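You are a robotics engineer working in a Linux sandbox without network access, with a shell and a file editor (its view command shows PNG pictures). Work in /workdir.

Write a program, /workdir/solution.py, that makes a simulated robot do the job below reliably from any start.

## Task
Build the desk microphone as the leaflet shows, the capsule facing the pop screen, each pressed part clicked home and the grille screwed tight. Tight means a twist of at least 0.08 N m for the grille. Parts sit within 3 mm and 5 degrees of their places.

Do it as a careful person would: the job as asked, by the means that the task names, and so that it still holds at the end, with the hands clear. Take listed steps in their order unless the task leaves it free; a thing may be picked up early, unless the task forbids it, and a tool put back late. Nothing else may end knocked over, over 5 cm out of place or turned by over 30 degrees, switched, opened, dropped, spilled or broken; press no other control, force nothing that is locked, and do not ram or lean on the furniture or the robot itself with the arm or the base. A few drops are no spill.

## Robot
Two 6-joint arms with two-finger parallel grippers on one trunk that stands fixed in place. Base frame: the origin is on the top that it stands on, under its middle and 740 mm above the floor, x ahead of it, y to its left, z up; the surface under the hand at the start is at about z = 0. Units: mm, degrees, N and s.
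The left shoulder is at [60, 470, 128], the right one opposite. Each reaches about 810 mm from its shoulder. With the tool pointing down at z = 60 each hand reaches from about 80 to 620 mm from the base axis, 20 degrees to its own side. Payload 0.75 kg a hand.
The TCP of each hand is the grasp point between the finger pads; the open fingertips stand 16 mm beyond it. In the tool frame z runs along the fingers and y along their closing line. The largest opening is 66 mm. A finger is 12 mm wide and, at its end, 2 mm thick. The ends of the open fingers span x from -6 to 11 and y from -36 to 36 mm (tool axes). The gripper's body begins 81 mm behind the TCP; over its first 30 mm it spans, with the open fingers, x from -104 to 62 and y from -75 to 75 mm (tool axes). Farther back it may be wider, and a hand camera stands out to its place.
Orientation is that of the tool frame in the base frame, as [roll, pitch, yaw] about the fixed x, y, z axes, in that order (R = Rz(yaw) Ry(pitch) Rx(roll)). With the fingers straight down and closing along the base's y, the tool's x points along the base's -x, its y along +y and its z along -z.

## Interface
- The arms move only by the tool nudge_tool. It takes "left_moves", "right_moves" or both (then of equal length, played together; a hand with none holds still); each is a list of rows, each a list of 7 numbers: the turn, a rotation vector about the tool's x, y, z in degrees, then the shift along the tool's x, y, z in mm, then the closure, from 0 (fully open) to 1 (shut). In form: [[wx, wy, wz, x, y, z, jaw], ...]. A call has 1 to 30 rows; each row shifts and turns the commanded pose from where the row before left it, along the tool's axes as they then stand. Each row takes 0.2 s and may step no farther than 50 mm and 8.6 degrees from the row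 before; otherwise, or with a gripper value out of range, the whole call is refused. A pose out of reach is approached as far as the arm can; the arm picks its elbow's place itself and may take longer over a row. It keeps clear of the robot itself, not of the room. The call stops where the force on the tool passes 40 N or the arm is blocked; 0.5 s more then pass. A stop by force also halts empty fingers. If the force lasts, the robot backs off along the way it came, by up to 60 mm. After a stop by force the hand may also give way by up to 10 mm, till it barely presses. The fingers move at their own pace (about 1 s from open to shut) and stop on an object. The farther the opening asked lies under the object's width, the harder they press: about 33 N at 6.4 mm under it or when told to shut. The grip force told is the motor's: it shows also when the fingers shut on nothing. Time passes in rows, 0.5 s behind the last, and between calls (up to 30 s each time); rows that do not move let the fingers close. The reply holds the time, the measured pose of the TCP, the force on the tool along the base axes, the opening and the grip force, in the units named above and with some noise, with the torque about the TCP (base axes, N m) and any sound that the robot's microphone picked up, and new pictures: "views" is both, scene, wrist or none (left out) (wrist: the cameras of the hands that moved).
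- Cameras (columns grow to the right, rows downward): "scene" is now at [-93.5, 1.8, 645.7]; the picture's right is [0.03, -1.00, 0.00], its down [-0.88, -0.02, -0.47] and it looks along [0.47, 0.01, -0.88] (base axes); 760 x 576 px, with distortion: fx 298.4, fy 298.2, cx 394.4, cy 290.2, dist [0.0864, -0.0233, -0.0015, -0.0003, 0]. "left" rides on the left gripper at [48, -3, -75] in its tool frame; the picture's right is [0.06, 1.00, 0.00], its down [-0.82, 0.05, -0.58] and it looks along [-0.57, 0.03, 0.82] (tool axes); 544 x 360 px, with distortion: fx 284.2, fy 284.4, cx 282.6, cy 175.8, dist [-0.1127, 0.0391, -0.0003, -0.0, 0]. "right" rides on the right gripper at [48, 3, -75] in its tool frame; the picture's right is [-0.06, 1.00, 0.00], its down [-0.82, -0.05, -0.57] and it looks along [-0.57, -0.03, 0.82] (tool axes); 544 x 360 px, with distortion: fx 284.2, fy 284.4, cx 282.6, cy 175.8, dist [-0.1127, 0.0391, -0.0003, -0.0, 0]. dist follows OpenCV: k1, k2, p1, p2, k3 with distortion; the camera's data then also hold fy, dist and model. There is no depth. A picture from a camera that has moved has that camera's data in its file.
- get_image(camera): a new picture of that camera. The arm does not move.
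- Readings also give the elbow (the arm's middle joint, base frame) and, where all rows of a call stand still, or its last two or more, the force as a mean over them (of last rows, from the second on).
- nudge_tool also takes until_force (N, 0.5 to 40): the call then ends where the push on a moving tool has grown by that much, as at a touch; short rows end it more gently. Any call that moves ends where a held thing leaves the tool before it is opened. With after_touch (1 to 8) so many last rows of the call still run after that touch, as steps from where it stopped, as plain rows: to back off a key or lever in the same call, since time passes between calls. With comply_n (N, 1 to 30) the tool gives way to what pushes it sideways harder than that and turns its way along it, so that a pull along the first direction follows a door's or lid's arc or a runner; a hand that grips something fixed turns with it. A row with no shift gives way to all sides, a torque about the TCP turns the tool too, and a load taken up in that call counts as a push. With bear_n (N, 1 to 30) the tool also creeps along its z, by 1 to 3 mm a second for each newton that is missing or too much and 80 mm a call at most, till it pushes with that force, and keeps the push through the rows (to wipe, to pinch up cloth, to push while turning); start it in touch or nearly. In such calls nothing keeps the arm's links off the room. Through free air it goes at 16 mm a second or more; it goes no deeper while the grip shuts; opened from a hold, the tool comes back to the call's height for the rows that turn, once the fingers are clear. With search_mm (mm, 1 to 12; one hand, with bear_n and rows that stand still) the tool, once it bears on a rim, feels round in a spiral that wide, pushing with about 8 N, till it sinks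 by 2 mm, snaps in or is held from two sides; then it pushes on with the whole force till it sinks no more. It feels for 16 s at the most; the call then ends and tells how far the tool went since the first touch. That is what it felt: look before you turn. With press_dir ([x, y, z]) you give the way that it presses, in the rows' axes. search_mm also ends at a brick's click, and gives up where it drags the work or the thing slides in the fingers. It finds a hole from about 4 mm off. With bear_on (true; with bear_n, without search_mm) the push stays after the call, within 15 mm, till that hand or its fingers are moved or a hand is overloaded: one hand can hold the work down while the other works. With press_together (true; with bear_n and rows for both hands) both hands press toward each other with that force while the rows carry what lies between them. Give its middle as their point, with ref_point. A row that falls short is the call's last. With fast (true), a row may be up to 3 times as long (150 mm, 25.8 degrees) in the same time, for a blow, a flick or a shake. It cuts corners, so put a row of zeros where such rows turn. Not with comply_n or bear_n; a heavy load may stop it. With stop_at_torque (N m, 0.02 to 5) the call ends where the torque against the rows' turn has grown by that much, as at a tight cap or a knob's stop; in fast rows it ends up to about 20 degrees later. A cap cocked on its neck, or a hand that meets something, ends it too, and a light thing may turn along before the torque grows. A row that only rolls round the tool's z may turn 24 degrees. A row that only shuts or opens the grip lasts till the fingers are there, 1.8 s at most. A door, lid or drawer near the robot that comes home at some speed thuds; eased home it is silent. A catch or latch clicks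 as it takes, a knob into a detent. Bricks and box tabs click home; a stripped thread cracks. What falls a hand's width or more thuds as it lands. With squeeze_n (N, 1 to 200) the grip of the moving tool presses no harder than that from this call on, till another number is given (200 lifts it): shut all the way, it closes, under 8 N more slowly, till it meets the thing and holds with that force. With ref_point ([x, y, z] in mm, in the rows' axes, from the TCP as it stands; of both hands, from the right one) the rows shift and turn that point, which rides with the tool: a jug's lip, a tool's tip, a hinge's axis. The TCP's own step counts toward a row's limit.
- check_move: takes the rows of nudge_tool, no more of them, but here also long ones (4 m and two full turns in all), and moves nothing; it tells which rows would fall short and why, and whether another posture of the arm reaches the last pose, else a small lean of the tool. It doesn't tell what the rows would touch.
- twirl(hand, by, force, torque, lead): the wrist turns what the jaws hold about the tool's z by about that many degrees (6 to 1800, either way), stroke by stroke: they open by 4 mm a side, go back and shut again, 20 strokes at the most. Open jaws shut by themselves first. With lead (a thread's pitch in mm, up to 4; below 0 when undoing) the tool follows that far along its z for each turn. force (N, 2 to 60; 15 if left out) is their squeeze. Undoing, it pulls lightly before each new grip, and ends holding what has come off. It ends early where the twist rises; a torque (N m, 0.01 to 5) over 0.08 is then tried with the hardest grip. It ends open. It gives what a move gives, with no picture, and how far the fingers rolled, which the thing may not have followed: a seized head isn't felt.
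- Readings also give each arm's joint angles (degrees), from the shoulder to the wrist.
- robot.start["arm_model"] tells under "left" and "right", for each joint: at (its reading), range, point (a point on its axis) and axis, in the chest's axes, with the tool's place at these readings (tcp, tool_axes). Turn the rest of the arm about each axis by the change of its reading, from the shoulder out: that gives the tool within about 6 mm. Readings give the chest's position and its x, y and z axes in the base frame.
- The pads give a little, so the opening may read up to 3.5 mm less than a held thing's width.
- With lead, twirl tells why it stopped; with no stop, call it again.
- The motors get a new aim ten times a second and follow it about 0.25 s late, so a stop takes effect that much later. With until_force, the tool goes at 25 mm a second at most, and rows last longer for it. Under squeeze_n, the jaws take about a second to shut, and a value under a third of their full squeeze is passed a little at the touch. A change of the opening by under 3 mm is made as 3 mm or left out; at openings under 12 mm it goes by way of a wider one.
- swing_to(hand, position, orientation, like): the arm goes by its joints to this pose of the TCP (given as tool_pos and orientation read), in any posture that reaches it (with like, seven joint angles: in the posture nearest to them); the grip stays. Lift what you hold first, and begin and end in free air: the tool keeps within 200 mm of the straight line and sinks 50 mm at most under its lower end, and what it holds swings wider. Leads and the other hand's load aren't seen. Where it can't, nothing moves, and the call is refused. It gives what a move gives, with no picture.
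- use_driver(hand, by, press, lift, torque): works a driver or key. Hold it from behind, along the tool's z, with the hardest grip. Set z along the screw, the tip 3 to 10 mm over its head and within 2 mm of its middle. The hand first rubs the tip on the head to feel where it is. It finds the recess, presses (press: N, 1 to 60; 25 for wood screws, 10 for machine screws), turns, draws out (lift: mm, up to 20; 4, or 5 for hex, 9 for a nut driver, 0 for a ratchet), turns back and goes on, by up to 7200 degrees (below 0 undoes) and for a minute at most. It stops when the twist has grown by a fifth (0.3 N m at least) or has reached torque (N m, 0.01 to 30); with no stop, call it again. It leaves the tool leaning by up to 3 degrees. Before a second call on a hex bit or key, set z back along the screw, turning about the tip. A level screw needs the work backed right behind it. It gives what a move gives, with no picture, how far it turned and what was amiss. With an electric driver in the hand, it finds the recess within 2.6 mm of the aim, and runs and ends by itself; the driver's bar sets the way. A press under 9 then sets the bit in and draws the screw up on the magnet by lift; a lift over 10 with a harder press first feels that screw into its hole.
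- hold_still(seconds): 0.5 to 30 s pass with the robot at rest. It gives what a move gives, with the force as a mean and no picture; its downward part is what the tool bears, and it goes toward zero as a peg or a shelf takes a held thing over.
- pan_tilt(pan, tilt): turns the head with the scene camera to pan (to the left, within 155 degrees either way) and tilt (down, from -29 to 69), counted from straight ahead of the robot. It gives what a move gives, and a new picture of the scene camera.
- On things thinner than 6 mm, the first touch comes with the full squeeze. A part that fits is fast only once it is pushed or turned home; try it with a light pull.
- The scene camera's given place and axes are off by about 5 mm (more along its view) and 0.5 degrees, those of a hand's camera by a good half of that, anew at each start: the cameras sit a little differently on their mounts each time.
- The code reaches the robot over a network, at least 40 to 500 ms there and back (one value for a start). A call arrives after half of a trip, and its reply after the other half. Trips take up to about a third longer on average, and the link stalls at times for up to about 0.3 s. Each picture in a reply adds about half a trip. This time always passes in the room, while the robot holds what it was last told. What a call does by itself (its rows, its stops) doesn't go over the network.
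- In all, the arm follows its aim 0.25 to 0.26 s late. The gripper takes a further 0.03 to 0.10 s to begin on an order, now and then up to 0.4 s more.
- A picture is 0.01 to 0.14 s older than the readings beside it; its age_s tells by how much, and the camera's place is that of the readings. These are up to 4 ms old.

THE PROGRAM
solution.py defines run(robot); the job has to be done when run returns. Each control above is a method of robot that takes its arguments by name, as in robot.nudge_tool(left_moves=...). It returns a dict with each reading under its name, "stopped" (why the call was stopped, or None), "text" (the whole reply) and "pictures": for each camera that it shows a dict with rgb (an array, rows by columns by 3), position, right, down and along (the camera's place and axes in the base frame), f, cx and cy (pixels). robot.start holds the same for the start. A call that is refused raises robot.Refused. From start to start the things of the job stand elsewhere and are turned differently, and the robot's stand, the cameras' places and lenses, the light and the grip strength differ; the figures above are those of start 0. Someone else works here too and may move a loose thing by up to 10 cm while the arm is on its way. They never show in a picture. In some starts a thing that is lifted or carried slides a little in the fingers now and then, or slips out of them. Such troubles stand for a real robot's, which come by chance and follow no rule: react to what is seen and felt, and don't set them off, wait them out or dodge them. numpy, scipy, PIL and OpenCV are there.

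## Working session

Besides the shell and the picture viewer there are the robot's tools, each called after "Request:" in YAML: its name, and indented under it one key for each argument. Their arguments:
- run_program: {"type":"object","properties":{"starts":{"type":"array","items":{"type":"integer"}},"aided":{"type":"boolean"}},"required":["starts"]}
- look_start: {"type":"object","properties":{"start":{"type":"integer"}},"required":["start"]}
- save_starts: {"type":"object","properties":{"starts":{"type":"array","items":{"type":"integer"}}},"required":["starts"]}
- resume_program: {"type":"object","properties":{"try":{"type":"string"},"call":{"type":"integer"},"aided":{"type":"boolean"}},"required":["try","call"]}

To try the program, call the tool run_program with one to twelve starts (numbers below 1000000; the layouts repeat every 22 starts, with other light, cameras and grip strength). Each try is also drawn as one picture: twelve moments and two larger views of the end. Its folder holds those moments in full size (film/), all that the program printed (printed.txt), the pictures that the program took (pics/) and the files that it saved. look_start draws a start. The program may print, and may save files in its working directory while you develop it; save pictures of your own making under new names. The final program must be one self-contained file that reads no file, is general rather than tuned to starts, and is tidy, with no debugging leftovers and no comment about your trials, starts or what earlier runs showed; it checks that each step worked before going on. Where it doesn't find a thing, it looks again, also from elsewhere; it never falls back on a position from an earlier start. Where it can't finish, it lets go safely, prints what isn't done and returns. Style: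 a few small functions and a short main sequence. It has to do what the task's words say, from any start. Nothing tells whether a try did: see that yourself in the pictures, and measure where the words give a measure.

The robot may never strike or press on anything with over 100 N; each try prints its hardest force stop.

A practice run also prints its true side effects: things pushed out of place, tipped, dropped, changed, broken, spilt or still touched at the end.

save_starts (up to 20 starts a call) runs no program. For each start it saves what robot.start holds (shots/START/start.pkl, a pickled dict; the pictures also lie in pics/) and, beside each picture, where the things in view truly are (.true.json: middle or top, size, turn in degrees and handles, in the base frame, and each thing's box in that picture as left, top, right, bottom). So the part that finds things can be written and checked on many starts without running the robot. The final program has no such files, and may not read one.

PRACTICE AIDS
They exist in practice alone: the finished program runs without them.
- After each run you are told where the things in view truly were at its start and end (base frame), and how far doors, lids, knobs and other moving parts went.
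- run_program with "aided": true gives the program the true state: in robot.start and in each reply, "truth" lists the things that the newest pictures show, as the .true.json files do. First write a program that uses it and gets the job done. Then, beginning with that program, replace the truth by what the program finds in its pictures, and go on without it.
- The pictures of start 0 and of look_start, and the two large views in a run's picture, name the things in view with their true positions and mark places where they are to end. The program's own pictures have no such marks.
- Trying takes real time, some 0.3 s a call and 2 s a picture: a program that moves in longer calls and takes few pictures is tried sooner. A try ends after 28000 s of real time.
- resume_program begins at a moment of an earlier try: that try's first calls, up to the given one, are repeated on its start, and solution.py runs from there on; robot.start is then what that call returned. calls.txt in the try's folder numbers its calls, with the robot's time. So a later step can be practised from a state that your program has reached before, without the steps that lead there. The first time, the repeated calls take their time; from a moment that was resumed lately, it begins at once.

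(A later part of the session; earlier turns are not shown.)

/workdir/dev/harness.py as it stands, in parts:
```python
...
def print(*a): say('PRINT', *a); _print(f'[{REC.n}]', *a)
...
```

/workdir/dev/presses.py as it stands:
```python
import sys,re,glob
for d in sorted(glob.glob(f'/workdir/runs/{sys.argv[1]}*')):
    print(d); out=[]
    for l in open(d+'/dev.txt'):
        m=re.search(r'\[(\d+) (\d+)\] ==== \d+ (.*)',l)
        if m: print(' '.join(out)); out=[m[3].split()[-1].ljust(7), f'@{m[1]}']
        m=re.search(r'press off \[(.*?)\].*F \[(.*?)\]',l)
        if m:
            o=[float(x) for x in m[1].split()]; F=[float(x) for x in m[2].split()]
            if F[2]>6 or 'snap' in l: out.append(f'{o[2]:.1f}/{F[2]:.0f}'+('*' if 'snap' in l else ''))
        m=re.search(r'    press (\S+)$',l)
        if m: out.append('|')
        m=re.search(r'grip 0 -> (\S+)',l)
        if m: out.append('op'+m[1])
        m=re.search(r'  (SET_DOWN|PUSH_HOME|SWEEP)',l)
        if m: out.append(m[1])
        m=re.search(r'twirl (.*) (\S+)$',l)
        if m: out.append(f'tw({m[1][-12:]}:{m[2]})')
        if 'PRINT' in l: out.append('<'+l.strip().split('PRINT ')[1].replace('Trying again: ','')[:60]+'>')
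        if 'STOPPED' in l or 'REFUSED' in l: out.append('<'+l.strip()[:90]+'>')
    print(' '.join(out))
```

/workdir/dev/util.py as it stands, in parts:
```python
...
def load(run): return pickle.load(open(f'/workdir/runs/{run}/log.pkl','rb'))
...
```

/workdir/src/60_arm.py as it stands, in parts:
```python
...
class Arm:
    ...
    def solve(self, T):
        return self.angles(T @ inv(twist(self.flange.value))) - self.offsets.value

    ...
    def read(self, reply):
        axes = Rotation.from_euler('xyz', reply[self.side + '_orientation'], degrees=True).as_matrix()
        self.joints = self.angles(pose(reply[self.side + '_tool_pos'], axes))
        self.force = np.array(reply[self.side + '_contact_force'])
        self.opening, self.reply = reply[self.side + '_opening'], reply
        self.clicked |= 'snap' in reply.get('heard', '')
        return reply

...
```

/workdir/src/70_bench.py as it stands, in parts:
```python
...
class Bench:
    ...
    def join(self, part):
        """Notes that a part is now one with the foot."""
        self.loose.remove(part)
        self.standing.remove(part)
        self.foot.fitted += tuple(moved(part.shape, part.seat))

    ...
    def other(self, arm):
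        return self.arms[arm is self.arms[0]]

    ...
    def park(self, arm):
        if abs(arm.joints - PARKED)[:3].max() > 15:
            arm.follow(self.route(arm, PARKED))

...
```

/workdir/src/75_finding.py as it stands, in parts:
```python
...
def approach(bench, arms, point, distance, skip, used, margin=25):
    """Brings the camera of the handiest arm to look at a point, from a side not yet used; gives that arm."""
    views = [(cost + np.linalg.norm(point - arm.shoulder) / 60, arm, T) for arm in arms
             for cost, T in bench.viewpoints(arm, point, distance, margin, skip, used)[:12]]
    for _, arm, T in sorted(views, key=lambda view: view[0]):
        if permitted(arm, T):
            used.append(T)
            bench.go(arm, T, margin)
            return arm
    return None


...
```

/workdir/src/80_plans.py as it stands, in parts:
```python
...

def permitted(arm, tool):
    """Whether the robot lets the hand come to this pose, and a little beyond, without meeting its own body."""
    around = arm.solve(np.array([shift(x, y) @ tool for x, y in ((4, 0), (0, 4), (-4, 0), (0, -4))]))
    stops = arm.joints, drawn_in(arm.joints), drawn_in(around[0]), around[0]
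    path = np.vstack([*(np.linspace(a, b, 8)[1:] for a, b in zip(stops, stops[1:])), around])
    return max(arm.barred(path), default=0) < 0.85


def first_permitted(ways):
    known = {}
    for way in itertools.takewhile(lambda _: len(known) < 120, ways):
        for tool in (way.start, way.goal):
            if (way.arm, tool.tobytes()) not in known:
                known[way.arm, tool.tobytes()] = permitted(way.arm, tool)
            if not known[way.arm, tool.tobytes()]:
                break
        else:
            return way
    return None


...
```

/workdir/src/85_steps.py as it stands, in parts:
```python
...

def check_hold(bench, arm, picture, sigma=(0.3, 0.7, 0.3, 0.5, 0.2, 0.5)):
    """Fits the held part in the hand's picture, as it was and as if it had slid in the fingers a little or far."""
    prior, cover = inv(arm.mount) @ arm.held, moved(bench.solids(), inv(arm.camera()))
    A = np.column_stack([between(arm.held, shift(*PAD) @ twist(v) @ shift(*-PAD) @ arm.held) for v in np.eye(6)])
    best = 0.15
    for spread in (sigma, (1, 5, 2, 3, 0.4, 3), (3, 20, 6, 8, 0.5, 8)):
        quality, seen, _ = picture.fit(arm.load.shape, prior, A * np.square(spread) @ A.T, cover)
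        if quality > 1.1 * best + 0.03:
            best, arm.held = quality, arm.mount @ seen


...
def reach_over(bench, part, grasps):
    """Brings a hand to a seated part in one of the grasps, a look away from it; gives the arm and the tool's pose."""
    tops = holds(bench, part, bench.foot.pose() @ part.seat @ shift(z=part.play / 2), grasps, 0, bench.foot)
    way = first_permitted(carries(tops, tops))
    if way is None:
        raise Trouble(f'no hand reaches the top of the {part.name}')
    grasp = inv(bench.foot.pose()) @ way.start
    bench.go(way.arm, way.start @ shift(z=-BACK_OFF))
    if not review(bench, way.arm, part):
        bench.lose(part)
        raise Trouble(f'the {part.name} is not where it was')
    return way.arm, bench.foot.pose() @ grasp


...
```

Request:
run_program:
  starts: [23,24,25,26,27,28,29,30,31,33,34,35]
  aided: true

```text
start 23: the program ran to its end; ended at 1516 s after 757 calls; force stops 0; side effects: none; picture: runs/023_start23/film.png
truly, at the start (base frame, mm): microphone foot middle [212.0, 55.0, 37.0], turned 43.0 degrees; stem tube middle [298.0, 279.0, 15.0], turned 143.0 degrees; rubber damper middle [135.0, 333.0, 6.0], turned 132.0 degrees; brass band middle [194.0, 214.0, 5.0], turned 45.0 degrees; body sleeve middle [4.0, 144.0, 32.0], turned 9.0 degrees; gain knob middle [-8.0, -228.0, 9.0], turned -128.0 degrees; bottom cup middle [106.0, 224.0, 13.0], turned 67.0 degrees; circuit board middle [321.0, -236.0, 37.0], turned -114.0 degrees; capsule deck middle [340.0, -131.0, 12.0], turned -20.0 degrees; capsule middle [66.0, -120.0, 6.0], turned -60.0 degrees; grille middle [162.0, -177.0, 25.0], turned 78.0 degrees; pop screen middle [279.0, -332.0, 109.0], turned -114.0 degrees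; microphone leaflet middle [506.0, 81.0, 133.0], turned -91.0 degrees; parts rack middle [299.0, -286.0, 10.0], turned -114.0 degrees
truly, at the end (base frame, mm): microphone foot middle [212.0, 55.0, 37.0], turned 43.0 degrees; stem tube middle [237.0, 79.0, 33.0], turned 128.0 degrees; brass band middle [237.0, 79.0, 73.0], turned 22.0 degrees; body sleeve middle [238.0, 79.0, 110.0], turned 22.0 degrees; gain knob middle [225.0, 23.0, 29.0], turned -175.0 degrees; bottom cup middle [237.0, 79.0, 73.0], turned 43.0 degrees; capsule deck middle [237.0, 79.0, 147.0], turned 43.0 degrees; grille middle [237.0, 79.0, 184.0], turned -150.0 degrees; pop screen middle [279.0, -332.0, 109.0], turned -114.0 degrees; parts rack middle [299.0, -287.0, 10.0], turned -114.0 degrees
[61] Trying again: the fingers missed the gain knob.
[648] Trying again: the grille does not get tight.
[661] Trying again: the grille does not get tight.
[675] Trying again: the grille does not get tight.
[688] Trying again: the grille does not get tight.
[702] Trying again: the grille does not get tight.
[715] Trying again: the grille does not get tight.
[729] Trying again: the grille does not get tight.
[742] Trying again: the grille does not get tight.
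[755] Trying again: the grille does not get tight.
[755] Stopped: the grille could not be fitted. Not fitted: grille, pop screen
calls 757 time 1516.3 cpu 194

start 24: the program ran to its end; ended at 1050 s after 602 calls; force stops 0; side effects: none; picture: runs/023_start24/film.png
truly, at the start (base frame, mm): microphone foot middle [223.0, -44.0, 37.0], turned -64.0 degrees; stem tube middle [131.0, 208.0, 15.0], turned -135.0 degrees; rubber damper middle [66.0, 215.0, 6.0], turned 34.0 degrees; brass band middle [148.0, 142.0, 5.0], turned 110.0 degrees; body sleeve middle [240.0, 150.0, 32.0], turned 99.0 degrees; gain knob middle [91.0, -71.0, 9.0], turned 125.0 degrees; bottom cup middle [83.0, 338.0, 13.0], turned 100.0 degrees; circuit board middle [191.0, -277.0, 37.0], turned -60.0 degrees; capsule deck middle [77.0, -172.0, 12.0], turned 61.0 degrees; capsule middle [202.0, -203.0, 6.0], turned 142.0 degrees; grille middle [419.0, -271.0, 25.0], turned 66.0 degrees; pop screen middle [245.0, -368.0, 109.0], turned -60.0 degrees; microphone leaflet middle [510.0, 9.0, 133.0], turned -91.0 degrees; parts rack middle [219.0, -325.0, 10.0], turned -60.0 degrees
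truly, at the end (base frame, mm): microphone foot middle [223.0, -44.0, 37.0], turned -64.0 degrees; stem tube middle [239.0, -75.0, 33.0], turned -140.0 degrees; brass band middle [238.0, -75.0, 73.0], turned 96.0 degrees; body sleeve middle [239.0, -75.0, 110.0], turned 89.0 degrees; gain knob middle [189.0, -47.0, 29.0], turned 104.0 degrees; bottom cup middle [239.0, -75.0, 73.0], turned -64.0 degrees; circuit board middle [239.0, -75.0, 109.0], turned -64.0 degrees; capsule deck middle [239.0, -75.0, 147.0], turned 116.0 degrees; capsule middle [239.0, -75.0, 174.0], turned -65.0 degrees; grille middle [239.0, -75.0, 184.0], turned -65.0 degrees; pop screen middle [197.0, 10.0, 122.0], turned 116.0 degrees; microphone leaflet middle [510.0, 9.0, 133.0], turned -91.0 degrees; parts rack middle [219.0, -325.0, 10.0], turned -60.0 degrees
[537] Trying again: the grille does not get tight.
[602] The hands are not clear: the right arm finds no clear way.
calls 602 time 1049.8 cpu 165

start 25: the program ran to its end; ended at 1118 s after 637 calls; force stops 0; side effects: none; picture: runs/023_start25/film.png
truly, at the start (base frame, mm): microphone foot middle [175.0, -56.0, 37.0], turned -96.0 degrees; stem tube middle [50.0, 319.0, 15.0], turned -58.0 degrees; rubber damper middle [30.0, 163.0, 6.0], turned 54.0 degrees; brass band middle [134.0, 247.0, 5.0], turned 54.0 degrees; body sleeve middle [294.0, 97.0, 32.0], turned 169.0 degrees; gain knob middle [-6.0, -308.0, 9.0], turned -125.0 degrees; bottom cup middle [139.0, 106.0, 13.0], turned -172.0 degrees; circuit board middle [242.0, -234.0, 37.0], turned -107.0 degrees; capsule deck middle [305.0, -82.0, 12.0], turned 154.0 degrees; capsule middle [3.0, -119.0, 6.0], turned 173.0 degrees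; grille middle [62.0, -245.0, 25.0], turned 12.0 degrees; pop screen middle [212.0, -335.0, 109.0], turned -107.0 degrees; microphone leaflet middle [480.0, 25.0, 133.0], turned -88.0 degrees; parts rack middle [226.0, -287.0, 10.0], turned -107.0 degrees
truly, at the end (base frame, mm): microphone foot middle [179.0, -61.0, 37.0], turned -100.0 degrees; stem tube middle [173.0, -96.0, 33.0], turned 45.0 degrees; brass band middle [173.0, -95.0, 73.0], turned 19.0 degrees; body sleeve middle [173.0, -96.0, 110.0], turned 129.0 degrees; gain knob middle [150.0, -44.0, 29.0], turned -120.0 degrees; circuit board middle [173.0, -96.0, 109.0], turned -100.0 degrees; capsule deck middle [173.0, -96.0, 147.0], turned 80.0 degrees; capsule middle [173.0, -96.0, 174.0], turned -100.0 degrees; grille middle [173.0, -96.0, 184.0], turned 168.0 degrees; pop screen middle [190.0, -2.0, 122.0], turned -100.0 degrees; parts rack middle [225.0, -288.0, 10.0], turned -107.0 degrees
calls 637 time 1117.8 cpu 159

start 26: the program ran to its end; ended at 42 s after 25 calls; force stops 0; side effects: none; picture: runs/023_start26/film.png
truly, at the start (base frame, mm): microphone foot middle [106.0, 122.0, 37.0], turned -1.0 degrees; stem tube middle [221.0, 268.0, 15.0], turned -178.0 degrees; rubber damper middle [304.0, 300.0, 6.0], turned 95.0 degrees; brass band middle [25.0, 248.0, 5.0], turned 110.0 degrees; body sleeve middle [289.0, 134.0, 32.0], turned 129.0 degrees; gain knob middle [-10.0, -103.0, 9.0], turned 162.0 degrees; bottom cup middle [312.0, 53.0, 13.0], turned -164.0 degrees; circuit board middle [210.0, -264.0, 37.0], turned -104.0 degrees; capsule deck middle [63.0, -89.0, 12.0], turned 71.0 degrees; capsule middle [37.0, -266.0, 6.0], turned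 54.0 degrees; grille middle [248.0, -173.0, 25.0], turned 105.0 degrees; pop screen middle [185.0, -366.0, 109.0], turned -104.0 degrees; parts rack middle [197.0, -317.0, 10.0], turned -104.0 degrees; microphone leaflet middle [481.0, 64.0, 133.0], turned -91.0 degrees
truly, at the end (base frame, mm): microphone foot middle [106.0, 122.0, 37.0], turned -1.0 degrees; stem tube middle [221.0, 268.0, 15.0], turned -178.0 degrees; rubber damper middle [304.0, 300.0, 6.0], turned 95.0 degrees; brass band middle [25.0, 248.0, 5.0], turned 110.0 degrees; body sleeve middle [289.0, 134.0, 32.0], turned 129.0 degrees; gain knob middle [-10.0, -103.0, 9.0], turned 162.0 degrees; bottom cup middle [312.0, 53.0, 13.0], turned -164.0 degrees; circuit board middle [210.0, -264.0, 37.0], turned -104.0 degrees; capsule deck middle [63.0, -89.0, 12.0], turned 71.0 degrees; capsule middle [37.0, -266.0, 6.0], turned 54.0 degrees; grille middle [248.0, -173.0, 25.0], turned 105.0 degrees; pop screen middle [185.0, -366.0, 109.0], turned -104.0 degrees; parts rack middle [197.0, -317.0, 10.0], turned -104.0 degrees
[23] Stopped: the right hand does not see the foot. Not fitted: gain knob, stem tube, rubber damper, bottom cup, circuit board, brass band, body sleeve, capsule deck, capsule, grille, pop screen
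calls 25 time 41.9 cpu 16

start 27: the program ran to its end; ended at 1396 s after 744 calls; force stops 1, the hardest at 40 N; side effects: none; picture: runs/023_start27/film.png
truly, at the start (base frame, mm): microphone foot middle [136.0, -16.0, 37.0], turned -90.0 degrees; stem tube middle [315.0, -156.0, 15.0], turned -103.0 degrees; rubber damper middle [160.0, 233.0, 6.0], turned 119.0 degrees; brass band middle [311.0, 14.0, 5.0], turned 148.0 degrees; body sleeve middle [307.0, 134.0, 32.0], turned 1.0 degrees; gain knob middle [345.0, -249.0, 9.0], turned 95.0 degrees; bottom cup middle [418.0, 223.0, 13.0], turned 6.0 degrees; circuit board middle [269.0, -235.0, 37.0], turned -89.0 degrees; capsule deck middle [236.0, -159.0, 12.0], turned -174.0 degrees; capsule middle [5.0, -117.0, 6.0], turned 130.0 degrees; grille middle [156.0, -264.0, 25.0], turned -115.0 degrees; pop screen middle [271.0, -340.0, 109.0], turned -89.0 degrees; microphone leaflet middle [478.0, -40.0, 133.0], turned -90.0 degrees; parts rack middle [270.0, -290.0, 10.0], turned -89.0 degrees
truly, at the end (base frame, mm): microphone foot middle [137.0, -17.0, 37.0], turned -91.0 degrees; brass band middle [137.0, -52.0, 73.0], turned 119.0 degrees; body sleeve middle [137.0, -52.0, 110.0], turned -117.0 degrees; gain knob middle [106.0, -4.0, 29.0], turned 87.0 degrees; capsule deck middle [137.0, -52.0, 147.0], turned -93.0 degrees; grille middle [137.0, -52.0, 184.0], turned -30.0 degrees; pop screen middle [271.0, -340.0, 109.0], turned -89.0 degrees; parts rack middle [270.0, -290.0, 10.0], turned -89.0 degrees
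[350] Trying again: the body sleeve slipped out of the fingers.
[372] Trying again: the left arm was stopped.
[591] Trying again: the grille is not where it was.
[603] Trying again: the grille is not where it was.
[664] Trying again: the grille does not get tight.
[677] Trying again: the grille does not get tight.
[690] Trying again: the grille does not get tight.
[703] Trying again: the grille does not get tight.
[716] Trying again: the grille does not get tight.
[729] Trying again: the grille does not get tight.
[742] Trying again: the grille does not get tight.
[742] Stopped: the grille could not be fitted. Not fitted: grille, pop screen
calls 744 time 1396.1 cpu 222

start 28: the program ran to its end; ended at 1157 s after 719 calls; force stops 8, the hardest at 65 N; side effects: none; picture: runs/023_start28/film.png
truly, at the start (base frame, mm): microphone foot middle [157.0, 103.0, 37.0], turned -166.0 degrees; stem tube middle [132.0, -22.0, 15.0], turned -78.0 degrees; rubber damper middle [213.0, -271.0, 6.0], turned -122.0 degrees; brass band middle [207.0, -110.0, 5.0], turned 173.0 degrees; body sleeve middle [-38.0, -116.0, 32.0], turned -166.0 degrees; gain knob middle [282.0, 287.0, 9.0], turned -132.0 degrees; bottom cup middle [333.0, -145.0, 13.0], turned 169.0 degrees; circuit board middle [-3.0, 188.0, 37.0], turned 98.0 degrees; capsule deck middle [-7.0, 105.0, 12.0], turned -89.0 degrees; capsule middle [256.0, 408.0, 6.0], turned 20.0 degrees; grille middle [163.0, 327.0, 25.0], turned -178.0 degrees; pop screen middle [-17.0, 292.0, 109.0], turned 98.0 degrees; parts rack middle [-11.0, 242.0, 10.0], turned 98.0 degrees
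truly, at the end (base frame, mm): microphone foot middle [157.0, 103.0, 37.0], turned -166.0 degrees; stem tube middle [123.0, 95.0, 33.0], turned -70.0 degrees; rubber damper middle [124.0, 94.0, 53.0], turned -114.0 degrees; brass band middle [123.0, 94.0, 73.0], turned -172.0 degrees; body sleeve middle [124.0, 94.0, 110.0], turned 151.0 degrees; gain knob middle [161.0, 137.0, 29.0], turned -168.0 degrees; bottom cup middle [123.0, 95.0, 73.0], turned -165.0 degrees; capsule deck middle [123.0, 95.0, 147.0], turned -166.0 degrees; capsule middle [123.0, 95.0, 174.0], turned 14.0 degrees; grille middle [163.0, 327.0, 25.0], turned -178.0 degrees; pop screen middle [-17.0, 293.0, 109.0], turned 98.0 degrees
[384] Trying again: the circuit board is nowhere to be seen.
[646] Trying again: the grille is not where it was.
[660] Trying again: the left arm was stopped: stopped in row 11 (left hand): the force on the tool passed its limit at 65 N (the readings are from after the stop); the commanded pose is now the measured one.
[668] Trying again: the left arm was stopped: stopped in row 4 (left hand): the force on the tool passed its limit at 61 N (the readings are from after the stop); the commanded pose is now the measured one.
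[676] Trying again: the left arm was stopped: stopped in row 5 (left hand): the force on the tool passed its limit at 55 N (the readings are from after the stop); the commanded pose is now the measured one.
[684] Trying again: the left arm was stopped: stopped in row 4 (left hand): the force on the tool passed its limit at 40 N (the readings are from after the stop); the commanded pose is now the measured one.
[692] Trying again: the left arm was stopped: stopped in row 4 (left hand): the force on the tool passed its limit at 40 N (the readings are from after the stop); the commanded pose is now the measured one.
[700] Trying again: the left arm was stopped: stopped in row 4 (left hand): the force on the tool passed its limit at 40 N (the readings are from after the stop); the commanded pose is now the measured one.
[708] Trying again: the left arm was stopped: stopped in row 4 (left hand): the force on the tool passed its limit at 40 N (the readings are from after the stop); the commanded pose is now the measured one.
[716] Trying again: the left arm was stopped: stopped in row 5 (left hand): the force on the tool passed its limit at 55 N (the readings are from after the stop); the commanded pose is now the measured one.
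[716] Stopped: the grille could not be fitted. Not fitted: grille, pop screen
calls 719 time 1157.5 cpu 218

start 29: the program ran to its end; ended at 55 s after 29 calls; force stops 0; side effects: none; picture: runs/023_start29/film.png
truly, at the start (base frame, mm): microphone foot middle [154.0, -7.0, 37.0], turned 77.0 degrees; stem tube middle [178.0, 152.0, 15.0], turned -5.0 degrees; rubber damper middle [336.0, 63.0, 6.0], turned -43.0 degrees; brass band middle [175.0, 291.0, 5.0], turned -104.0 degrees; body sleeve middle [300.0, 216.0, 32.0], turned -3.0 degrees; gain knob middle [262.0, 26.0, 9.0], turned 156.0 degrees; bottom cup middle [27.0, 165.0, 13.0], turned -30.0 degrees; circuit board middle [261.0, -187.0, 37.0], turned -91.0 degrees; capsule deck middle [163.0, -162.0, 12.0], turned 51.0 degrees; capsule middle [78.0, -305.0, 6.0], turned -169.0 degrees; grille middle [-24.0, -105.0, 25.0], turned 66.0 degrees; pop screen middle [258.0, -292.0, 109.0], turned -91.0 degrees; microphone leaflet middle [495.0, 11.0, 133.0], turned -88.0 degrees; parts rack middle [259.0, -242.0, 10.0], turned -91.0 degrees
truly, at the end (base frame, mm): microphone foot middle [154.0, -7.0, 37.0], turned 77.0 degrees; stem tube middle [178.0, 152.0, 15.0], turned -5.0 degrees; rubber damper middle [336.0, 63.0, 6.0], turned -43.0 degrees; brass band middle [175.0, 291.0, 5.0], turned -104.0 degrees; body sleeve middle [300.0, 216.0, 32.0], turned -3.0 degrees; gain knob middle [262.0, 26.0, 9.0], turned 156.0 degrees; bottom cup middle [27.0, 165.0, 13.0], turned -30.0 degrees; circuit board middle [261.0, -187.0, 37.0], turned -91.0 degrees; capsule deck middle [163.0, -162.0, 12.0], turned 51.0 degrees; capsule middle [78.0, -305.0, 6.0], turned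 -169.0 degrees; grille middle [-24.0, -105.0, 25.0], turned 66.0 degrees; pop screen middle [258.0, -292.0, 109.0], turned -91.0 degrees; parts rack middle [259.0, -242.0, 10.0], turned -91.0 degrees
[27] Stopped: the right hand does not see the foot. Not fitted: gain knob, stem tube, rubber damper, bottom cup, circuit board, brass band, body sleeve, capsule deck, capsule, grille, pop screen
calls 29 time 55.1 cpu 15

start 30: the program ran to its end; ended at 41 s after 24 calls; force stops 0; side effects: none; picture: runs/023_start30/film.png
truly, at the start (base frame, mm): microphone foot middle [117.0, 129.0, 37.0], turned 8.0 degrees; stem tube middle [261.0, 130.0, 15.0], turned 100.0 degrees; rubber damper middle [-24.0, 243.0, 6.0], turned -54.0 degrees; brass band middle [90.0, 335.0, 5.0], turned 152.0 degrees; body sleeve middle [172.0, -13.0, 32.0], turned 25.0 degrees; gain knob middle [-26.0, -321.0, 9.0], turned 171.0 degrees; bottom cup middle [210.0, 365.0, 13.0], turned -121.0 degrees; circuit board middle [110.0, -114.0, 37.0], turned -103.0 degrees; capsule deck middle [-19.0, -114.0, 12.0], turned -116.0 degrees; capsule middle [248.0, -103.0, 6.0], turned -5.0 degrees; grille middle [146.0, -329.0, 25.0], turned -118.0 degrees; pop screen middle [86.0, -216.0, 109.0], turned -103.0 degrees; microphone leaflet middle [454.0, 76.0, 133.0], turned -87.0 degrees
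truly, at the end (base frame, mm): microphone foot middle [117.0, 129.0, 37.0], turned 8.0 degrees; stem tube middle [261.0, 130.0, 15.0], turned 100.0 degrees; rubber damper middle [-24.0, 243.0, 6.0], turned -54.0 degrees; brass band middle [90.0, 335.0, 5.0], turned 152.0 degrees; body sleeve middle [172.0, -13.0, 32.0], turned 25.0 degrees; gain knob middle [-26.0, -321.0, 9.0], turned 171.0 degrees; bottom cup middle [210.0, 365.0, 13.0], turned -121.0 degrees; circuit board middle [110.0, -114.0, 37.0], turned -103.0 degrees; capsule deck middle [-19.0, -114.0, 12.0], turned -116.0 degrees; capsule middle [248.0, -103.0, 6.0], turned -5.0 degrees; grille middle [146.0, -329.0, 25.0], turned -118.0 degrees; pop screen middle [86.0, -216.0, 109.0], turned -103.0 degrees
[22] Stopped: the right hand does not see the foot. Not fitted: gain knob, stem tube, rubber damper, bottom cup, circuit board, brass band, body sleeve, capsule deck, capsule, grille, pop screen
calls 24 time 40.6 cpu 15

start 31: the program ran to its end; ended at 48 s after 29 calls; force stops 0; side effects: none; picture: runs/023_start31/film.png
truly, at the start (base frame, mm): microphone foot middle [148.0, -9.0, 37.0], turned -104.0 degrees; stem tube middle [174.0, 266.0, 15.0], turned 155.0 degrees; rubber damper middle [17.0, 184.0, 6.0], turned -120.0 degrees; brass band middle [279.0, 126.0, 5.0], turned 126.0 degrees; body sleeve middle [307.0, -19.0, 32.0], turned -59.0 degrees; gain knob middle [-13.0, -124.0, 9.0], turned -104.0 degrees; bottom cup middle [192.0, 137.0, 13.0], turned -79.0 degrees; circuit board middle [213.0, -266.0, 37.0], turned -105.0 degrees; capsule deck middle [80.0, -283.0, 12.0], turned 160.0 degrees; capsule middle [338.0, -231.0, 6.0], turned 16.0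 degrees; grille middle [220.0, -173.0, 25.0], turned 80.0 degrees; pop screen middle [186.0, -368.0, 109.0], turned -105.0 degrees; microphone leaflet middle [473.0, 43.0, 133.0], turned -91.0 degrees; parts rack middle [199.0, -320.0, 10.0], turned -105.0 degrees
truly, at the end (base frame, mm): microphone foot middle [148.0, -9.0, 37.0], turned -104.0 degrees; stem tube middle [174.0, 266.0, 15.0], turned 155.0 degrees; rubber damper middle [17.0, 184.0, 6.0], turned -120.0 degrees; brass band middle [279.0, 126.0, 5.0], turned 126.0 degrees; body sleeve middle [307.0, -19.0, 32.0], turned -59.0 degrees; gain knob middle [-13.0, -124.0, 9.0], turned -104.0 degrees; bottom cup middle [192.0, 137.0, 13.0], turned -79.0 degrees; circuit board middle [213.0, -266.0, 37.0], turned -105.0 degrees; capsule deck middle [80.0, -283.0, 12.0], turned 160.0 degrees; capsule middle [338.0, -231.0, 6.0], turned 16.0 degrees; grille middle [220.0, -173.0, 25.0], turned 80.0 degrees; pop screen middle [186.0, -368.0, 109.0], turned -105.0 degrees; parts rack middle [199.0, -320.0, 10.0], turned -105.0 degrees
[27] Stopped: the right hand does not see the foot. Not fitted: gain knob, stem tube, rubber damper, bottom cup, circuit board, brass band, body sleeve, capsule deck, capsule, grille, pop screen
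calls 29 time 48.0 cpu 16

start 33: the program ran to its end; ended at 1575 s after 932 calls; force stops 0; side effects: none; picture: runs/023_start33/film.png
truly, at the start (base frame, mm): microphone foot middle [174.0, -52.0, 37.0], turned -84.0 degrees; stem tube middle [220.0, 83.0, 15.0], turned -8.0 degrees; rubber damper middle [161.0, 225.0, 6.0], turned 34.0 degrees; brass band middle [343.0, 258.0, 5.0], turned 48.0 degrees; body sleeve middle [214.0, 143.0, 32.0], turned 96.0 degrees; gain knob middle [76.0, -116.0, 9.0], turned -167.0 degrees; bottom cup middle [109.0, 122.0, 13.0], turned 59.0 degrees; circuit board middle [298.0, -244.0, 37.0], turned -89.0 degrees; capsule deck middle [306.0, 130.0, 12.0], turned -112.0 degrees; capsule middle [339.0, -114.0, 6.0], turned 12.0 degrees; grille middle [294.0, -19.0, 25.0], turned -37.0 degrees; pop screen middle [301.0, -349.0, 109.0], turned -89.0 degrees; microphone leaflet middle [481.0, -12.0, 133.0], turned -88.0 degrees; parts rack middle [299.0, -299.0, 10.0], turned -89.0 degrees
truly, at the end (base frame, mm): microphone foot middle [173.0, -52.0, 37.0], turned -85.0 degrees; stem tube middle [177.0, -86.0, 33.0], turned -97.0 degrees; brass band middle [177.0, -87.0, 73.0], turned 1.0 degrees; body sleeve middle [177.0, -87.0, 110.0], turned 90.0 degrees; gain knob middle [140.0, -43.0, 29.0], turned -150.0 degrees; bottom cup middle [176.0, -87.0, 73.0], turned 95.0 degrees; capsule deck middle [176.0, -87.0, 147.0], turned -85.0 degrees; capsule middle [176.0, -87.0, 174.0], turned -85.0 degrees; grille middle [176.0, -87.0, 184.0], turned -158.0 degrees; pop screen middle [300.0, -350.0, 109.0], turned -88.0 degrees; parts rack middle [299.0, -300.0, 10.0], turned -88.0 degrees
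[388] Trying again: the circuit board does not go onto its seat.
[709] Trying again: the capsule is not where it was.
[826] Trying again: the grille does not get tight.
[839] Trying again: the grille does not get tight.
[852] Trying again: the grille does not get tight.
[865] Trying again: the grille does not get tight.
[878] Trying again: the grille does not get tight.
[891] Trying again: the grille does not get tight.
[904] Trying again: the grille does not get tight.
[917] Trying again: the grille does not get tight.
[930] Trying again: the grille does not get tight.
[930] Stopped: the grille could not be fitted. Not fitted: grille, pop screen
calls 932 time 1575.3 cpu 207

start 34: the program ran to its end; ended at 2546 s after 1720 calls; force stops 0; side effects: none; picture: runs/023_start34/film.png
truly, at the start (base frame, mm): microphone foot middle [175.0, 66.0, 37.0], turned -171.0 degrees; stem tube middle [302.0, 33.0, 15.0], turned -107.0 degrees; rubber damper middle [338.0, 253.0, 6.0], turned 21.0 degrees; brass band middle [198.0, 182.0, 5.0], turned -88.0 degrees; body sleeve middle [180.0, 318.0, 32.0], turned -3.0 degrees; gain knob middle [257.0, -52.0, 9.0], turned -81.0 degrees; bottom cup middle [291.0, 341.0, 13.0], turned -96.0 degrees; circuit board middle [202.0, -151.0, 37.0], turned -83.0 degrees; capsule deck middle [58.0, -269.0, 12.0], turned -27.0 degrees; capsule middle [321.0, -61.0, 6.0], turned 176.0 degrees; grille middle [17.0, -178.0, 25.0], turned -107.0 degrees; pop screen middle [215.0, -256.0, 109.0], turned -83.0 degrees; microphone leaflet middle [508.0, 155.0, 133.0], turned -90.0 degrees; parts rack middle [209.0, -206.0, 10.0], turned -83.0 degrees
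truly, at the end (base frame, mm): microphone foot middle [175.0, 66.0, 37.0], turned -171.0 degrees; brass band middle [141.0, 60.0, 73.0], turned -101.0 degrees; body sleeve middle [141.0, 61.0, 110.0], turned -27.0 degrees; gain knob middle [182.0, 99.0, 29.0], turned -47.0 degrees; bottom cup middle [141.0, 60.0, 73.0], turned -171.0 degrees; circuit board middle [141.0, 60.0, 109.0], turned 10.0 degrees; capsule deck middle [199.0, -63.0, 12.0], turned -6.0 degrees; capsule middle [321.0, -61.0, 6.0], turned 176.0 degrees; grille middle [17.0, -178.0, 25.0], turned -107.0 degrees; pop screen middle [215.0, -257.0, 109.0], turned -82.0 degrees; parts rack middle [208.0, -207.0, 10.0], turned -82.0 degrees; microphone leaflet middle [508.0, 155.0, 133.0], turned -90.0 degrees
[378] Trying again: the circuit board does not go onto its seat.
[699] Trying again: the capsule deck does not go onto its seat.
[829] Trying again: the capsule deck does not go onto its seat.
[952] Trying again: the capsule deck does not go onto its seat.
[1074] Trying again: the capsule deck does not go onto its seat.
[1199] Trying again: the capsule deck does not go onto its seat.
[1316] Trying again: the capsule deck does not go onto its seat.
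[1442] Trying again: the capsule deck does not go onto its seat.
[1567] Trying again: the capsule deck does not go onto its seat.
[1701] Trying again: the capsule deck does not go onto its seat.
[1701] Stopped: the capsule deck could not be fitted. Not fitted: capsule deck, capsule, grille, pop screen
calls 1720 time 2545.7 cpu 411

start 35: the program ran to its end; ended at 506 s after 306 calls; force stops 0; side effects: none; picture: runs/023_start35/film.png
truly, at the start (base frame, mm): microphone foot middle [172.0, 7.0, 37.0], turned -29.0 degrees; stem tube middle [88.0, -160.0, 15.0], turned 16.0 degrees; rubber damper middle [149.0, 342.0, 6.0], turned 71.0 degrees; brass band middle [21.0, 179.0, 5.0], turned -28.0 degrees; body sleeve middle [325.0, 25.0, 32.0], turned 172.0 degrees; gain knob middle [324.0, -235.0, 9.0], turned -163.0 degrees; bottom cup middle [141.0, 190.0, 13.0], turned -86.0 degrees; circuit board middle [247.0, -148.0, 37.0], turned -96.0 degrees; capsule deck middle [27.0, -268.0, 12.0], turned 152.0 degrees; capsule middle [345.0, -118.0, 6.0], turned -84.0 degrees; grille middle [377.0, -319.0, 25.0], turned -146.0 degrees; pop screen middle [236.0, -253.0, 109.0], turned -96.0 degrees; microphone leaflet middle [493.0, -41.0, 133.0], turned -88.0 degrees; parts rack middle [241.0, -203.0, 10.0], turned -96.0 degrees
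truly, at the end (base frame, mm): microphone foot middle [172.0, 7.0, 37.0], turned -29.0 degrees; stem tube middle [202.0, -10.0, 33.0], turned 11.0 degrees; rubber damper middle [202.0, -10.0, 53.0], turned 16.0 degrees; brass band middle [21.0, 179.0, 5.0], turned -28.0 degrees; body sleeve middle [325.0, 25.0, 32.0], turned 172.0 degrees; gain knob middle [146.0, -15.0, 29.0], turned -83.0 degrees; bottom cup middle [141.0, 190.0, 13.0], turned -86.0 degrees; circuit board middle [247.0, -148.0, 37.0], turned -96.0 degrees; capsule deck middle [27.0, -268.0, 12.0], turned 152.0 degrees; capsule middle [345.0, -118.0, 6.0], turned -84.0 degrees; grille middle [377.0, -319.0, 25.0], turned -146.0 degrees; pop screen middle [236.0, -253.0, 109.0], turned -96.0 degrees; parts rack middle [241.0, -203.0, 10.0], turned -96.0 degrees
[194] Trying again: the bottom cup is not where it was.
[208] Trying again: the bottom cup is not where it was.
[222] Trying again: the bottom cup is not where it was.
[236] Trying again: the bottom cup is not where it was.
[251] Trying again: the bottom cup is not where it was.
[267] Trying again: the bottom cup is not where it was.
[279] Trying again: the bottom cup is not where it was.
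[290] Trying again: the bottom cup is not where it seemed to be.
[304] Trying again: the bottom cup is not where it was.
[304] Stopped: the bottom cup could not be fitted. Not fitted: bottom cup, circuit board, brass band, body sleeve, capsule deck, capsule, grille, pop screen
calls 306 time 505.7 cpu 131
```

```bash
cd /workdir; cp -r src tmp/src_023; python3 dev/presses.py 023 | python3 -c "
import sys,re
for l in sys.stdin:
    l=l.rstrip()
    if 'runs/' in l: print(l[-11:]); continue
    n=l.count('|')
    if n>1 or '<' in l or 'PUSH' in l or 'SET_' in l: print('  ',re.sub(r'ue asked for','T',l)[:230])
"; grep -h "height\|twirl" runs/023_start23/dev.txt runs/023_start24/dev.txt runs/023_start25/dev.txt | cut -c1-60,100-| head -24
```

```text
023_start23
   knob    @42 op0.0 <the fingers missed the gain knob.> op21.7 | 8.4/8 1.5/7 1.5/10 1.3/14 1.2/16 0.3/18*
   board   @267 op10.8 | 3.9/11 3.8/12 3.8/11 3.6/16 3.6/21 3.5/27 3.2/30 0.5/29 -4.6/24 -5.5/23 op24.8 | 0.6/7 0.4/12 0.3/16 -1.2/20*
   grille  @572 op48.6 | 3.9/6 3.9/12 3.8/18 tw( 190.3] None:600.0) tw(T:469.0) tw(T:7.0) <the grille does not get tight.> tw(T:5.0) <the grille does not get tight.> tw(T:0.0) <the grille does not get tight.> tw(T:0.0) <the grille do
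023_start24
   grille  @471 op48.3 | 2.9/11 2.9/16 tw( 184.7] None:600.0) tw(T:468.0) tw(T:0.0) <the grille does not get tight.> tw(T:5.0)
   screen  @550 op5.9 | 0.3/14 0.3/14 -0.8/13* <The hands are not clear: the right arm finds no clear way.>
023_start25
   board   @238 op10.8 | 9.3/8 9.3/12 9.1/16 8.9/20 | 9.0/7 8.9/14 8.8/15 8.5/16 | 3.6/7 2.9/12 2.9/16 2.9/19 2.9/26 2.9/30 2.9/30 1.9/36*
023_start26
   <Stopped: the right hand does not see the foot. Not fitted: g>
023_start27
   sleeve  @329 op48.6 <[350 546]    STOPPED stopped in row 7 (left hand): the held thing left the tool; the comma> <the body sleeve slipped out of the fingers.> <[372 591]    STOPPED stopped in row 8 (left hand): the force on the to
   capsule @497 op30.1 SET_DOWN | -0.8/13 -0.9/16 op30.1 | 1.9/11 1.9/17 1.8/17 0.9/14*
   grille  @579 <the grille is not where it was.> <the grille is not where it was.> op49.0 | 3.6/8 3.4/13 tw( 187.5] None:600.0) tw(T:465.0) tw(T:0.0) <the grille does not get tight.> tw(T:0.0) <the grille does not get tight.> tw(T:0
023_start28
   board   @247 op10.9 | 4.3/12 4.2/15 4.3/13 4.3/17 | 4.2/13 4.1/15 4.2/18 4.1/18 | 4.0/15 4.0/17 3.7/20 3.4/23 3.3/27 3.0/30 2.5/32 2.1/32 1.7/34 SWEEP <the circuit board is nowhere to be seen.> op24.9 | 4.8/7 -0.5/11 -0.7/16 -1.3/
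   grille  @634 <the grille is not where it was.> <[660 1024]    STOPPED stopped in row 11 (left hand): the force on the tool passed its limi> <the left arm was stopped: stopped in row 11 (left hand): the> <[668 1044]    STOPPED stop
023_start29
   <Stopped: the right hand does not see the foot. Not fitted: g>
023_start30
   <Stopped: the right hand does not see the foot. Not fitted: g>
023_start31
   <Stopped: the right hand does not see the foot. Not fitted: g>
023_start33
   board   @254 op10.9 | 8.1/6 7.9/16 8.0/10 7.9/20 | 12.8/17 12.8/20 12.7/22 | 8.0/8 7.9/13 7.8/16 7.7/19 | 8.3/14 8.3/17 8.2/18 | 11.8/15 11.8/18 11.8/19 | 8.1/15 8.1/16 8.0/17 | 11.7/16 11.7/18 11.7/20 | 8.1/10 8.0/17 8.0/17 <the 
   capsule @695 <the capsule is not where it was.> op30.2 | 1.9/10 1.8/17 1.7/19 0.8/22*
   grille  @764 op48.4 | 3.1/6 3.0/10 3.0/15 tw( 197.9] None:600.0) tw(T:463.0) tw(T:0.0) <the grille does not get tight.> tw(T:0.0) <the grille does not get tight.> tw(T:0.0) <the grille does not get tight.> tw(T:0.0) <the grille do
023_start34
   board   @245 op10.8 | 7.7/11 7.7/11 7.7/12 7.6/18 | 7.6/11 7.5/14 7.5/11 7.4/15 | 8.1/10 7.9/10 7.9/17 | 7.9/11 7.9/11 7.8/15 | 8.0/10 7.9/11 8.0/13 7.9/17 | 8.0/7 7.9/13 7.9/10 8.0/16 | 7.7/13 7.7/15 7.6/16 | 7.8/12 7.8/11 7.8/17
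   deck    @558 op48.4 | | | 5.7/8 | 4.8/7 | 5.4/6 | | 5.5/7 | 5.5/6 <the capsule deck does not go onto its seat.> | | 4.8/7 | 5.3/7 | | | | | <the capsule deck does not go onto its seat.> | 5.3/7 | | | | | | | <the capsule deck does
023_start35
   cup     @180 <the bottom cup is not where it was.> <the bottom cup is not where it was.> <the bottom cup is not where it was.> <the bottom cup is not where it was.> <the bottom cup is not where it was.> <the bottom cup is not wher
[633 1137]    twirl [245.1, 82.4, 190.3] None 600.0
[638 1188]    twirl [245.0, 82.4, 187.7] the twist at the wr
[646 1219]    twirl [244.7, 81.6, 198.9] the twist at the wr
[648 1222]    height grille 3.3
[659 1254]    twirl [244.9, 81.2, 200.3] the twist at the wr
[661 1257]    height grille 3.2
[673 1292]    twirl [245.0, 81.7, 197.7] the twist at the wr
[675 1295]    height grille 3.3
[686 1327]    twirl [244.7, 81.3, 199.9] the twist at the wr
[688 1330]    height grille 3.3
[700 1365]    twirl [245.1, 80.4, 200.5] the twist at the wr
[702 1368]    height grille 3.3
[713 1400]    twirl [245.0, 80.8, 200.8] the twist at the wr
[715 1402]    height grille 3.5
[727 1437]    twirl [245.0, 81.4, 199.3] the twist at the wr
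[729 1440]    height grille 3.4
[740 1472]    twirl [244.8, 81.3, 201.5] the twist at the wr
[742 1475]    height grille 3.3
[753 1508]    twirl [245.0, 81.5, 200.8] the twist at the wr
[755 1510]    height grille 3.3
[525 858]    twirl [233.7, -71.7, 184.7] None 600.0
[530 907]    twirl [234.1, -71.6, 190.1] the twist at the wr
[535 930]    twirl [234.0, -70.8, 200.3] the twist at the wr
[537 932]    height grille 2.4
```

```bash
cd /workdir; for s in 26 29; do grep -v search runs/023_start$s/dev.txt | cut -c1-170 | tail -8; done; python3 - <<'EOF'
import pickle
L=pickle.load(open('runs/023_start26/calls.pkl','rb'))
for i in list(range(14,25)):
    n,k,r=L[i]
    print(i+1,n,len(list(k.values())[0]) if n!='pan_tilt' else '',r['text'][:200].replace('\n',' | ') if n=='check_move' else r.get('right_joint angles'))
EOF
```

```text
[3 6]    head 0 69
[3 6]   survey foot:0.62/7 leaflet:0.58/30 rack:0.57/11 screen:0.73/11 sleeve:0.73/9 deck:0.69/6 band:0.69/4 board:0.40/10 damper:0.74/8 capsule:0.64/9 knob:0.76/5 grille
[7 24]   fit0 look foot q=0.63 d [ 1.75  0.21 -2.33  6.34  9.23 -5.02] prior [ 4.8  4.5  5.9 32.3 32.6 25.3] 0.9s
[11 29]   fit1 look foot q=0.54 d [0.43 0.46 0.11 2.69 2.43 1.26] prior [1.1 1.  0.5 3.4 3.7 3.8] 0.4s
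[15 37]   fit2 look foot q=0.67 d [-0.06  0.04  0.   -0.1  -0.59  0.05] prior [0.6 0.6 0.3 1.8 1.6 1.1] 0.4s
[23 37] PRINT Stopped: the right hand does not see the foot. Not fitted: gain knob, stem tube, rubber damper, bottom cup, circuit board, brass band, body sleeve, capsule 
[3 8]    head 0 69
[3 8]   survey foot:0.64/9 leaflet:0.53/17 rack:0.53/12 screen:0.73/13 sleeve:0.79/6 deck:0.66/11 band:0.76/5 board:0.38/11 damper:0.79/6 capsule:0.67/14 knob:0.75/8 gril
[7 27]   fit0 look foot q=0.65 d [-3.81 -1.11 -3.97 -6.75 -1.2  -5.51] prior [ 4.7  4.6  6.  31.6 34.5 27.4] 0.6s
[11 34]   fit1 look foot q=0.49 d [ 0.39 -0.05 -0.33 -0.41  1.36 -3.41] prior [1.  1.  0.5 3.6 3.5 3.5] 0.3s
[15 44]   fit2 look foot q=0.49 d [ 0.02  0.28  0.   -1.28  0.41  0.11] prior [0.5 0.5 0.3 1.6 1.6 1. ] 0.3s
[27 44] PRINT Stopped: the right hand does not see the foot. Not fitted: gain knob, stem tube, rubber damper, bottom cup, circuit board, brass band, body sleeve, capsule 
15 nudge_tool 1 [0.0, -13.3, 0.0, 89.8, 0.1, 104.0, 0.3]
16 check_move 25 right hand would fall short: row 21, 22, 23, 24, 25 (row 21: the arm would meet the other arm; short by 26.0 mm and 2.0 degrees; no clear posture reaches the last pose from here; it does with the tool
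17 check_move 25 right hand would fall short: row 21, 22, 23, 24, 25 (row 21: the arm would meet the other arm; short by 20.0 mm and 2.0 degrees; no clear posture reaches the last pose from here; it does with the tool
18 check_move 25 right hand would fall short: row 21, 22, 23, 24, 25 (row 21: the arm would meet the other arm; short by 26.0 mm and 2.0 degrees; no clear posture reaches the last pose from here; it does with the tool
19 check_move 25 right hand would fall short: row 21, 22, 23, 24, 25 (row 21: the arm would meet the other arm; short by 12.0 mm and 1.0 degrees; no clear posture reaches the last pose from here; it does with the tool
20 check_move 25 right hand would fall short: row 19, 20, 21, 22, 23, 24, 25 (row 19: the arm would meet the other arm; short by 16.0 mm and 0.0 degrees; no clear posture reaches the last pose from here; it does with 
21 check_move 25 right hand would fall short: row 19, 20, 21, 22, 23, 24, 25 (row 19: the arm would meet the other arm; short by 20.0 mm and 0.0 degrees; no clear posture reaches the last pose from here; it does with 
22 check_move 25 right hand would fall short: row 20, 21, 22, 23, 24, 25 (row 20: the arm would meet the other arm; short by 42.0 mm and 1.0 degrees; no clear posture reaches the last pose from here; it does with the 
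23 check_move 25 right hand would fall short: row 20, 21, 22, 23, 24, 25 (row 20: the arm would meet the other arm; short by 18.0 mm and 1.0 degrees; no clear posture reaches the last pose from here; it does with the 
24 check_move 15 every row is in reach
25 nudge_tool 16 [0.0, -13.3, 0.0, 89.8, 0.1, 104.0, 0.3]
```

```bash
cd /workdir; python3 - <<'EOF'
def sub(f,a,b,n=1):
    s=open(f).read(); assert s.count(a)==n,(f,a,s.count(a)); open(f,'w').write(s.replace(a,b))
sub('src/80_plans.py','def permitted(arm, tool):','def permitted(bench, arm, tool):')
sub('src/80_plans.py','''    around = arm.solve(''','''    bench.park(bench.other(arm))
    around = arm.solve(''')
sub('src/80_plans.py','permitted(way.arm, tool)','permitted(bench, way.arm, tool)')
sub('src/80_plans.py','first_permitted(','first_permitted(bench, ',3)
sub('src/85_steps.py','first_permitted(','first_permitted(bench, ')
sub('src/75_finding.py','permitted(arm, T)','permitted(bench, arm, T)')
EOF
cat > dev/brief.py <<'EOF'
import sys,re,glob
# brief.py RUN part [max lines]: condensed log of one part
d=glob.glob(f'/workdir/runs/{sys.argv[1]}')[0]; on=False; out=[]; last=None; pr=[]
for l in open(d+'/dev.txt'):
    l=l.rstrip()
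    if '====' in l: on=l.split('====')[1].split()[0]==sys.argv[2]
    if not on or 'search' in l and 'head' or 'survey' in l or '  head ' in l or 'grip' in l and 'grip 0' not in l: continue
    m=re.search(r'settle off (\[.*?\]) rot (\[.*?\])',l)
    if m: last=m[1]+m[2]; continue
    m=re.search(r'press off \[(.*?)\].*F \[(.*?)\]',l)
    if m:
        o=[float(x) for x in m[1].split()]; F=[float(x) for x in m[2].split()]
        pr.append(f'({o[0]:.1f},{o[1]:.1f}){o[2]:.1f}/{F[2]:.0f}'+'*'*('snap' in l)); continue
    if pr: out.append('      '+' '.join(pr)); pr=[]
    if re.search(r'    press \S+$',l): out.append(re.sub(r'\s+',' ',l+' settled '+str(last))); continue
    m=re.search(r'(fit\d+) (\w+) (.*) q=(\S+) d (\[.*?\]) prior \[(.*?)\]',l)
    if m:
        if m[2]=='check_hold' and max(float(x) for x in m[6].split())>2.6: out[-1]+=f' /{m[4]}'; continue
        out.append(f'{m[1]} {m[2][:4]} {m[3].split()[-1]} {m[4]} '+' '.join(f'{float(x):.1f}' for x in m[5][1:-1].split())); continue
    out.append(re.sub(r'\s+',' ',l)[:200])
print('\n'.join(out[:int(sys.argv[3]) if len(sys.argv)>3 else 60]))
EOF
python3 dev/brief.py 023_start33 4 40;  python3 dev/brief.py 023_start34 4 22
```

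```text
[254 379] ==== 4 circuit board
[254 379] LOCATE circuit board
[257 384] INSPECT circuit board
fit82 look board 0.67 -0.0 -0.0 -0.6 -0.0 0.0 0.0
[263 390] plan 1.7 right w12 tip None tilt 0 0 [ 45. 3. 121. -1. 55. 45.] [74. 10. 96. -1. 72. 69.] to [179. -87. 133.]
[263 390] PICK circuit board
fit83 look board 0.53 0.0 -0.1 0.4 -0.6 0.1 0.1
[270 404] grip 0 -> 10.9 33.3
fit84 chec board 0.48 0.0 0.2 -0.2 -0.0 0.3 0.0 /0.49 /0.49
[272 407] FIT_ON circuit board
fit87 chec board 0.33 -0.1 -0.0 -0.0 -0.0 -0.0 0.0 /0.55 /0.60
fit90 look foot 0.61 -0.1 0.1 0.1 -0.4 0.6 0.4
fit91 chec board 0.59 0.1 -0.1 -0.0 0.1 0.1 -0.0 /0.61 /0.62
fit94 look foot 0.65 -0.1 -0.0 0.1 -0.1 -0.1 0.1
[280 421] press 11.4 settled [0.06 0.22 0.43][ 0.1 0. -0.1]
      (-0.0,-0.3)8.1/6 (0.5,0.4)7.9/16 (0.5,0.6)8.0/10 (0.6,0.7)7.9/20
fit95 chec board 0.46 -0.1 -0.1 0.0 0.1 -0.2 0.0 /0.50 /0.58
fit98 look foot 0.65 -0.1 -0.0 0.1 -0.1 0.1 0.1
fit99 chec board 0.45 -0.1 -0.1 -0.0 0.0 0.1 0.0 /0.57 /0.62
fit102 look foot 0.70 -0.1 -0.1 -0.0 0.2 -0.0 -0.1
[298 450] press 12.8 settled [-0.06 0.57 1.79][-0.3 -0.1 -0.4]
      (0.1,0.0)12.8/17 (0.1,0.2)12.8/20 (0.1,0.3)12.7/22
fit103 chec board 0.49 -0.1 0.1 -0.0 -0.1 -0.0 0.0 /0.55 /0.59
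fit106 look foot 0.71 -0.1 0.0 0.1 -0.1 -0.0 0.2
fit107 chec board 0.55 -0.0 -0.0 -0.0 0.0 -0.0 0.1 /0.56 /0.58
fit110 look foot 0.69 -0.1 -0.0 0.0 0.1 0.1 0.0
[311 468] press 10.6 settled [ 0.27 -0.04 -0.44][ 0. -0.3 -0. ]
      (0.1,-0.3)9.6/3 (0.3,-0.2)8.0/8 (0.4,-0.1)7.9/13 (0.4,0.0)7.8/16 (0.8,0.3)7.7/19
fit111 chec board 0.58 -0.1 -0.1 0.0 0.1 -0.1 0.1 /0.58 /0.62
fit114 look foot 0.69 -0.1 -0.0 -0.0 -0.1 0.0 0.1
fit115 chec board 0.56 -0.1 -0.0 0.0 0.0 -0.1 0.0 /0.55 /0.59
fit118 look foot 0.69 -0.0 -0.0 0.0 0.5 0.1 -0.1
[325 487] press 10.4 settled [ 0.02 -0.12 -0.55][ 0.1 -0.1 0. ]
      (0.0,-0.1)8.6/3 (0.0,-0.2)8.3/14 (0.1,-0.1)8.3/17 (0.1,-0.1)8.2/18
fit119 chec board 0.51 -0.1 0.0 -0.0 -0.0 -0.1 0.0 /0.50 /0.53
fit122 look foot 0.69 -0.0 0.0 -0.0 -0.1 -0.1 0.1
fit123 chec board 0.58 -0.0 0.1 -0.0 -0.1 -0.0 0.0 /0.61 /0.61
fit126 look foot 0.69 -0.0 -0.0 0.0 -0.1 -0.2 -0.1
[339 506] press 11.9 settled [ 0.32 -0.13 0.88][ 0. -0.1 -0.3]
      (-0.0,0.2)11.8/15 (-0.0,0.2)11.8/18 (-0.0,0.3)11.8/19
[245 334] ==== 4 circuit board
[245 334] LOCATE circuit board
[248 340] INSPECT circuit board
fit82 look board 0.64 0.0 -0.0 0.3 0.0 -0.0 0.0
[254 346] plan 1.3 right w12 tip None tilt 15 15 [ 73. 4. 120. -19. 53. 76.] [ 79. 28. 70. 4. 71. -22.] to [142. 63. 135.]
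[254 346] PICK circuit board
fit83 look board 0.61 0.0 -0.0 0.6 -0.5 -0.2 -0.1
[262 362] grip 0 -> 10.8 32.6
fit84 chec board 0.56 -0.1 -0.2 0.1 0.2 -0.6 -0.3 /0.59 /0.64
[264 365] FIT_ON circuit board
fit87 chec board 0.55 -0.0 -0.0 -0.0 -0.0 -0.2 -0.1 /0.60 /0.66
fit90 look foot 0.65 0.0 -0.0 -0.1 0.0 -0.5 0.1
fit91 chec board 0.59 0.0 0.0 -0.0 -0.0 0.0 0.0 /0.57 /0.55
fit94 look foot 0.65 0.1 -0.0 -0.1 0.1 0.1 -0.2
[276 389] press 10.7 settled [ 0.23 -0.07 -0.32][-0. -0.1 -0. ]
      (0.2,-0.0)8.8/2 (0.3,-0.1)7.7/11 (0.2,-0.0)7.7/11 (0.3,0.3)7.7/12 (0.4,0.3)7.6/18
fit95 chec board 0.50 -0.0 0.1 0.0 -0.1 -0.0 0.0 /0.51 /0.52
fit98 look foot 0.67 0.0 0.0 -0.0 0.1 0.0 0.1
fit99 chec board 0.59 -0.0 0.1 -0.0 -0.1 -0.0 0.0 /0.62 /0.65
fit102 look foot 0.67 0.0 0.0 -0.0 -0.1 -0.1 0.0
[291 410] press 11.6 settled [0.01 0.16 0.65][-0. 0.1 -0.1]
      (0.0,-0.3)9.2/1 (0.2,0.1)7.6/11 (0.2,0.1)7.5/14 (0.1,0.1)7.5/11 (0.2,0.2)7.4/15
```

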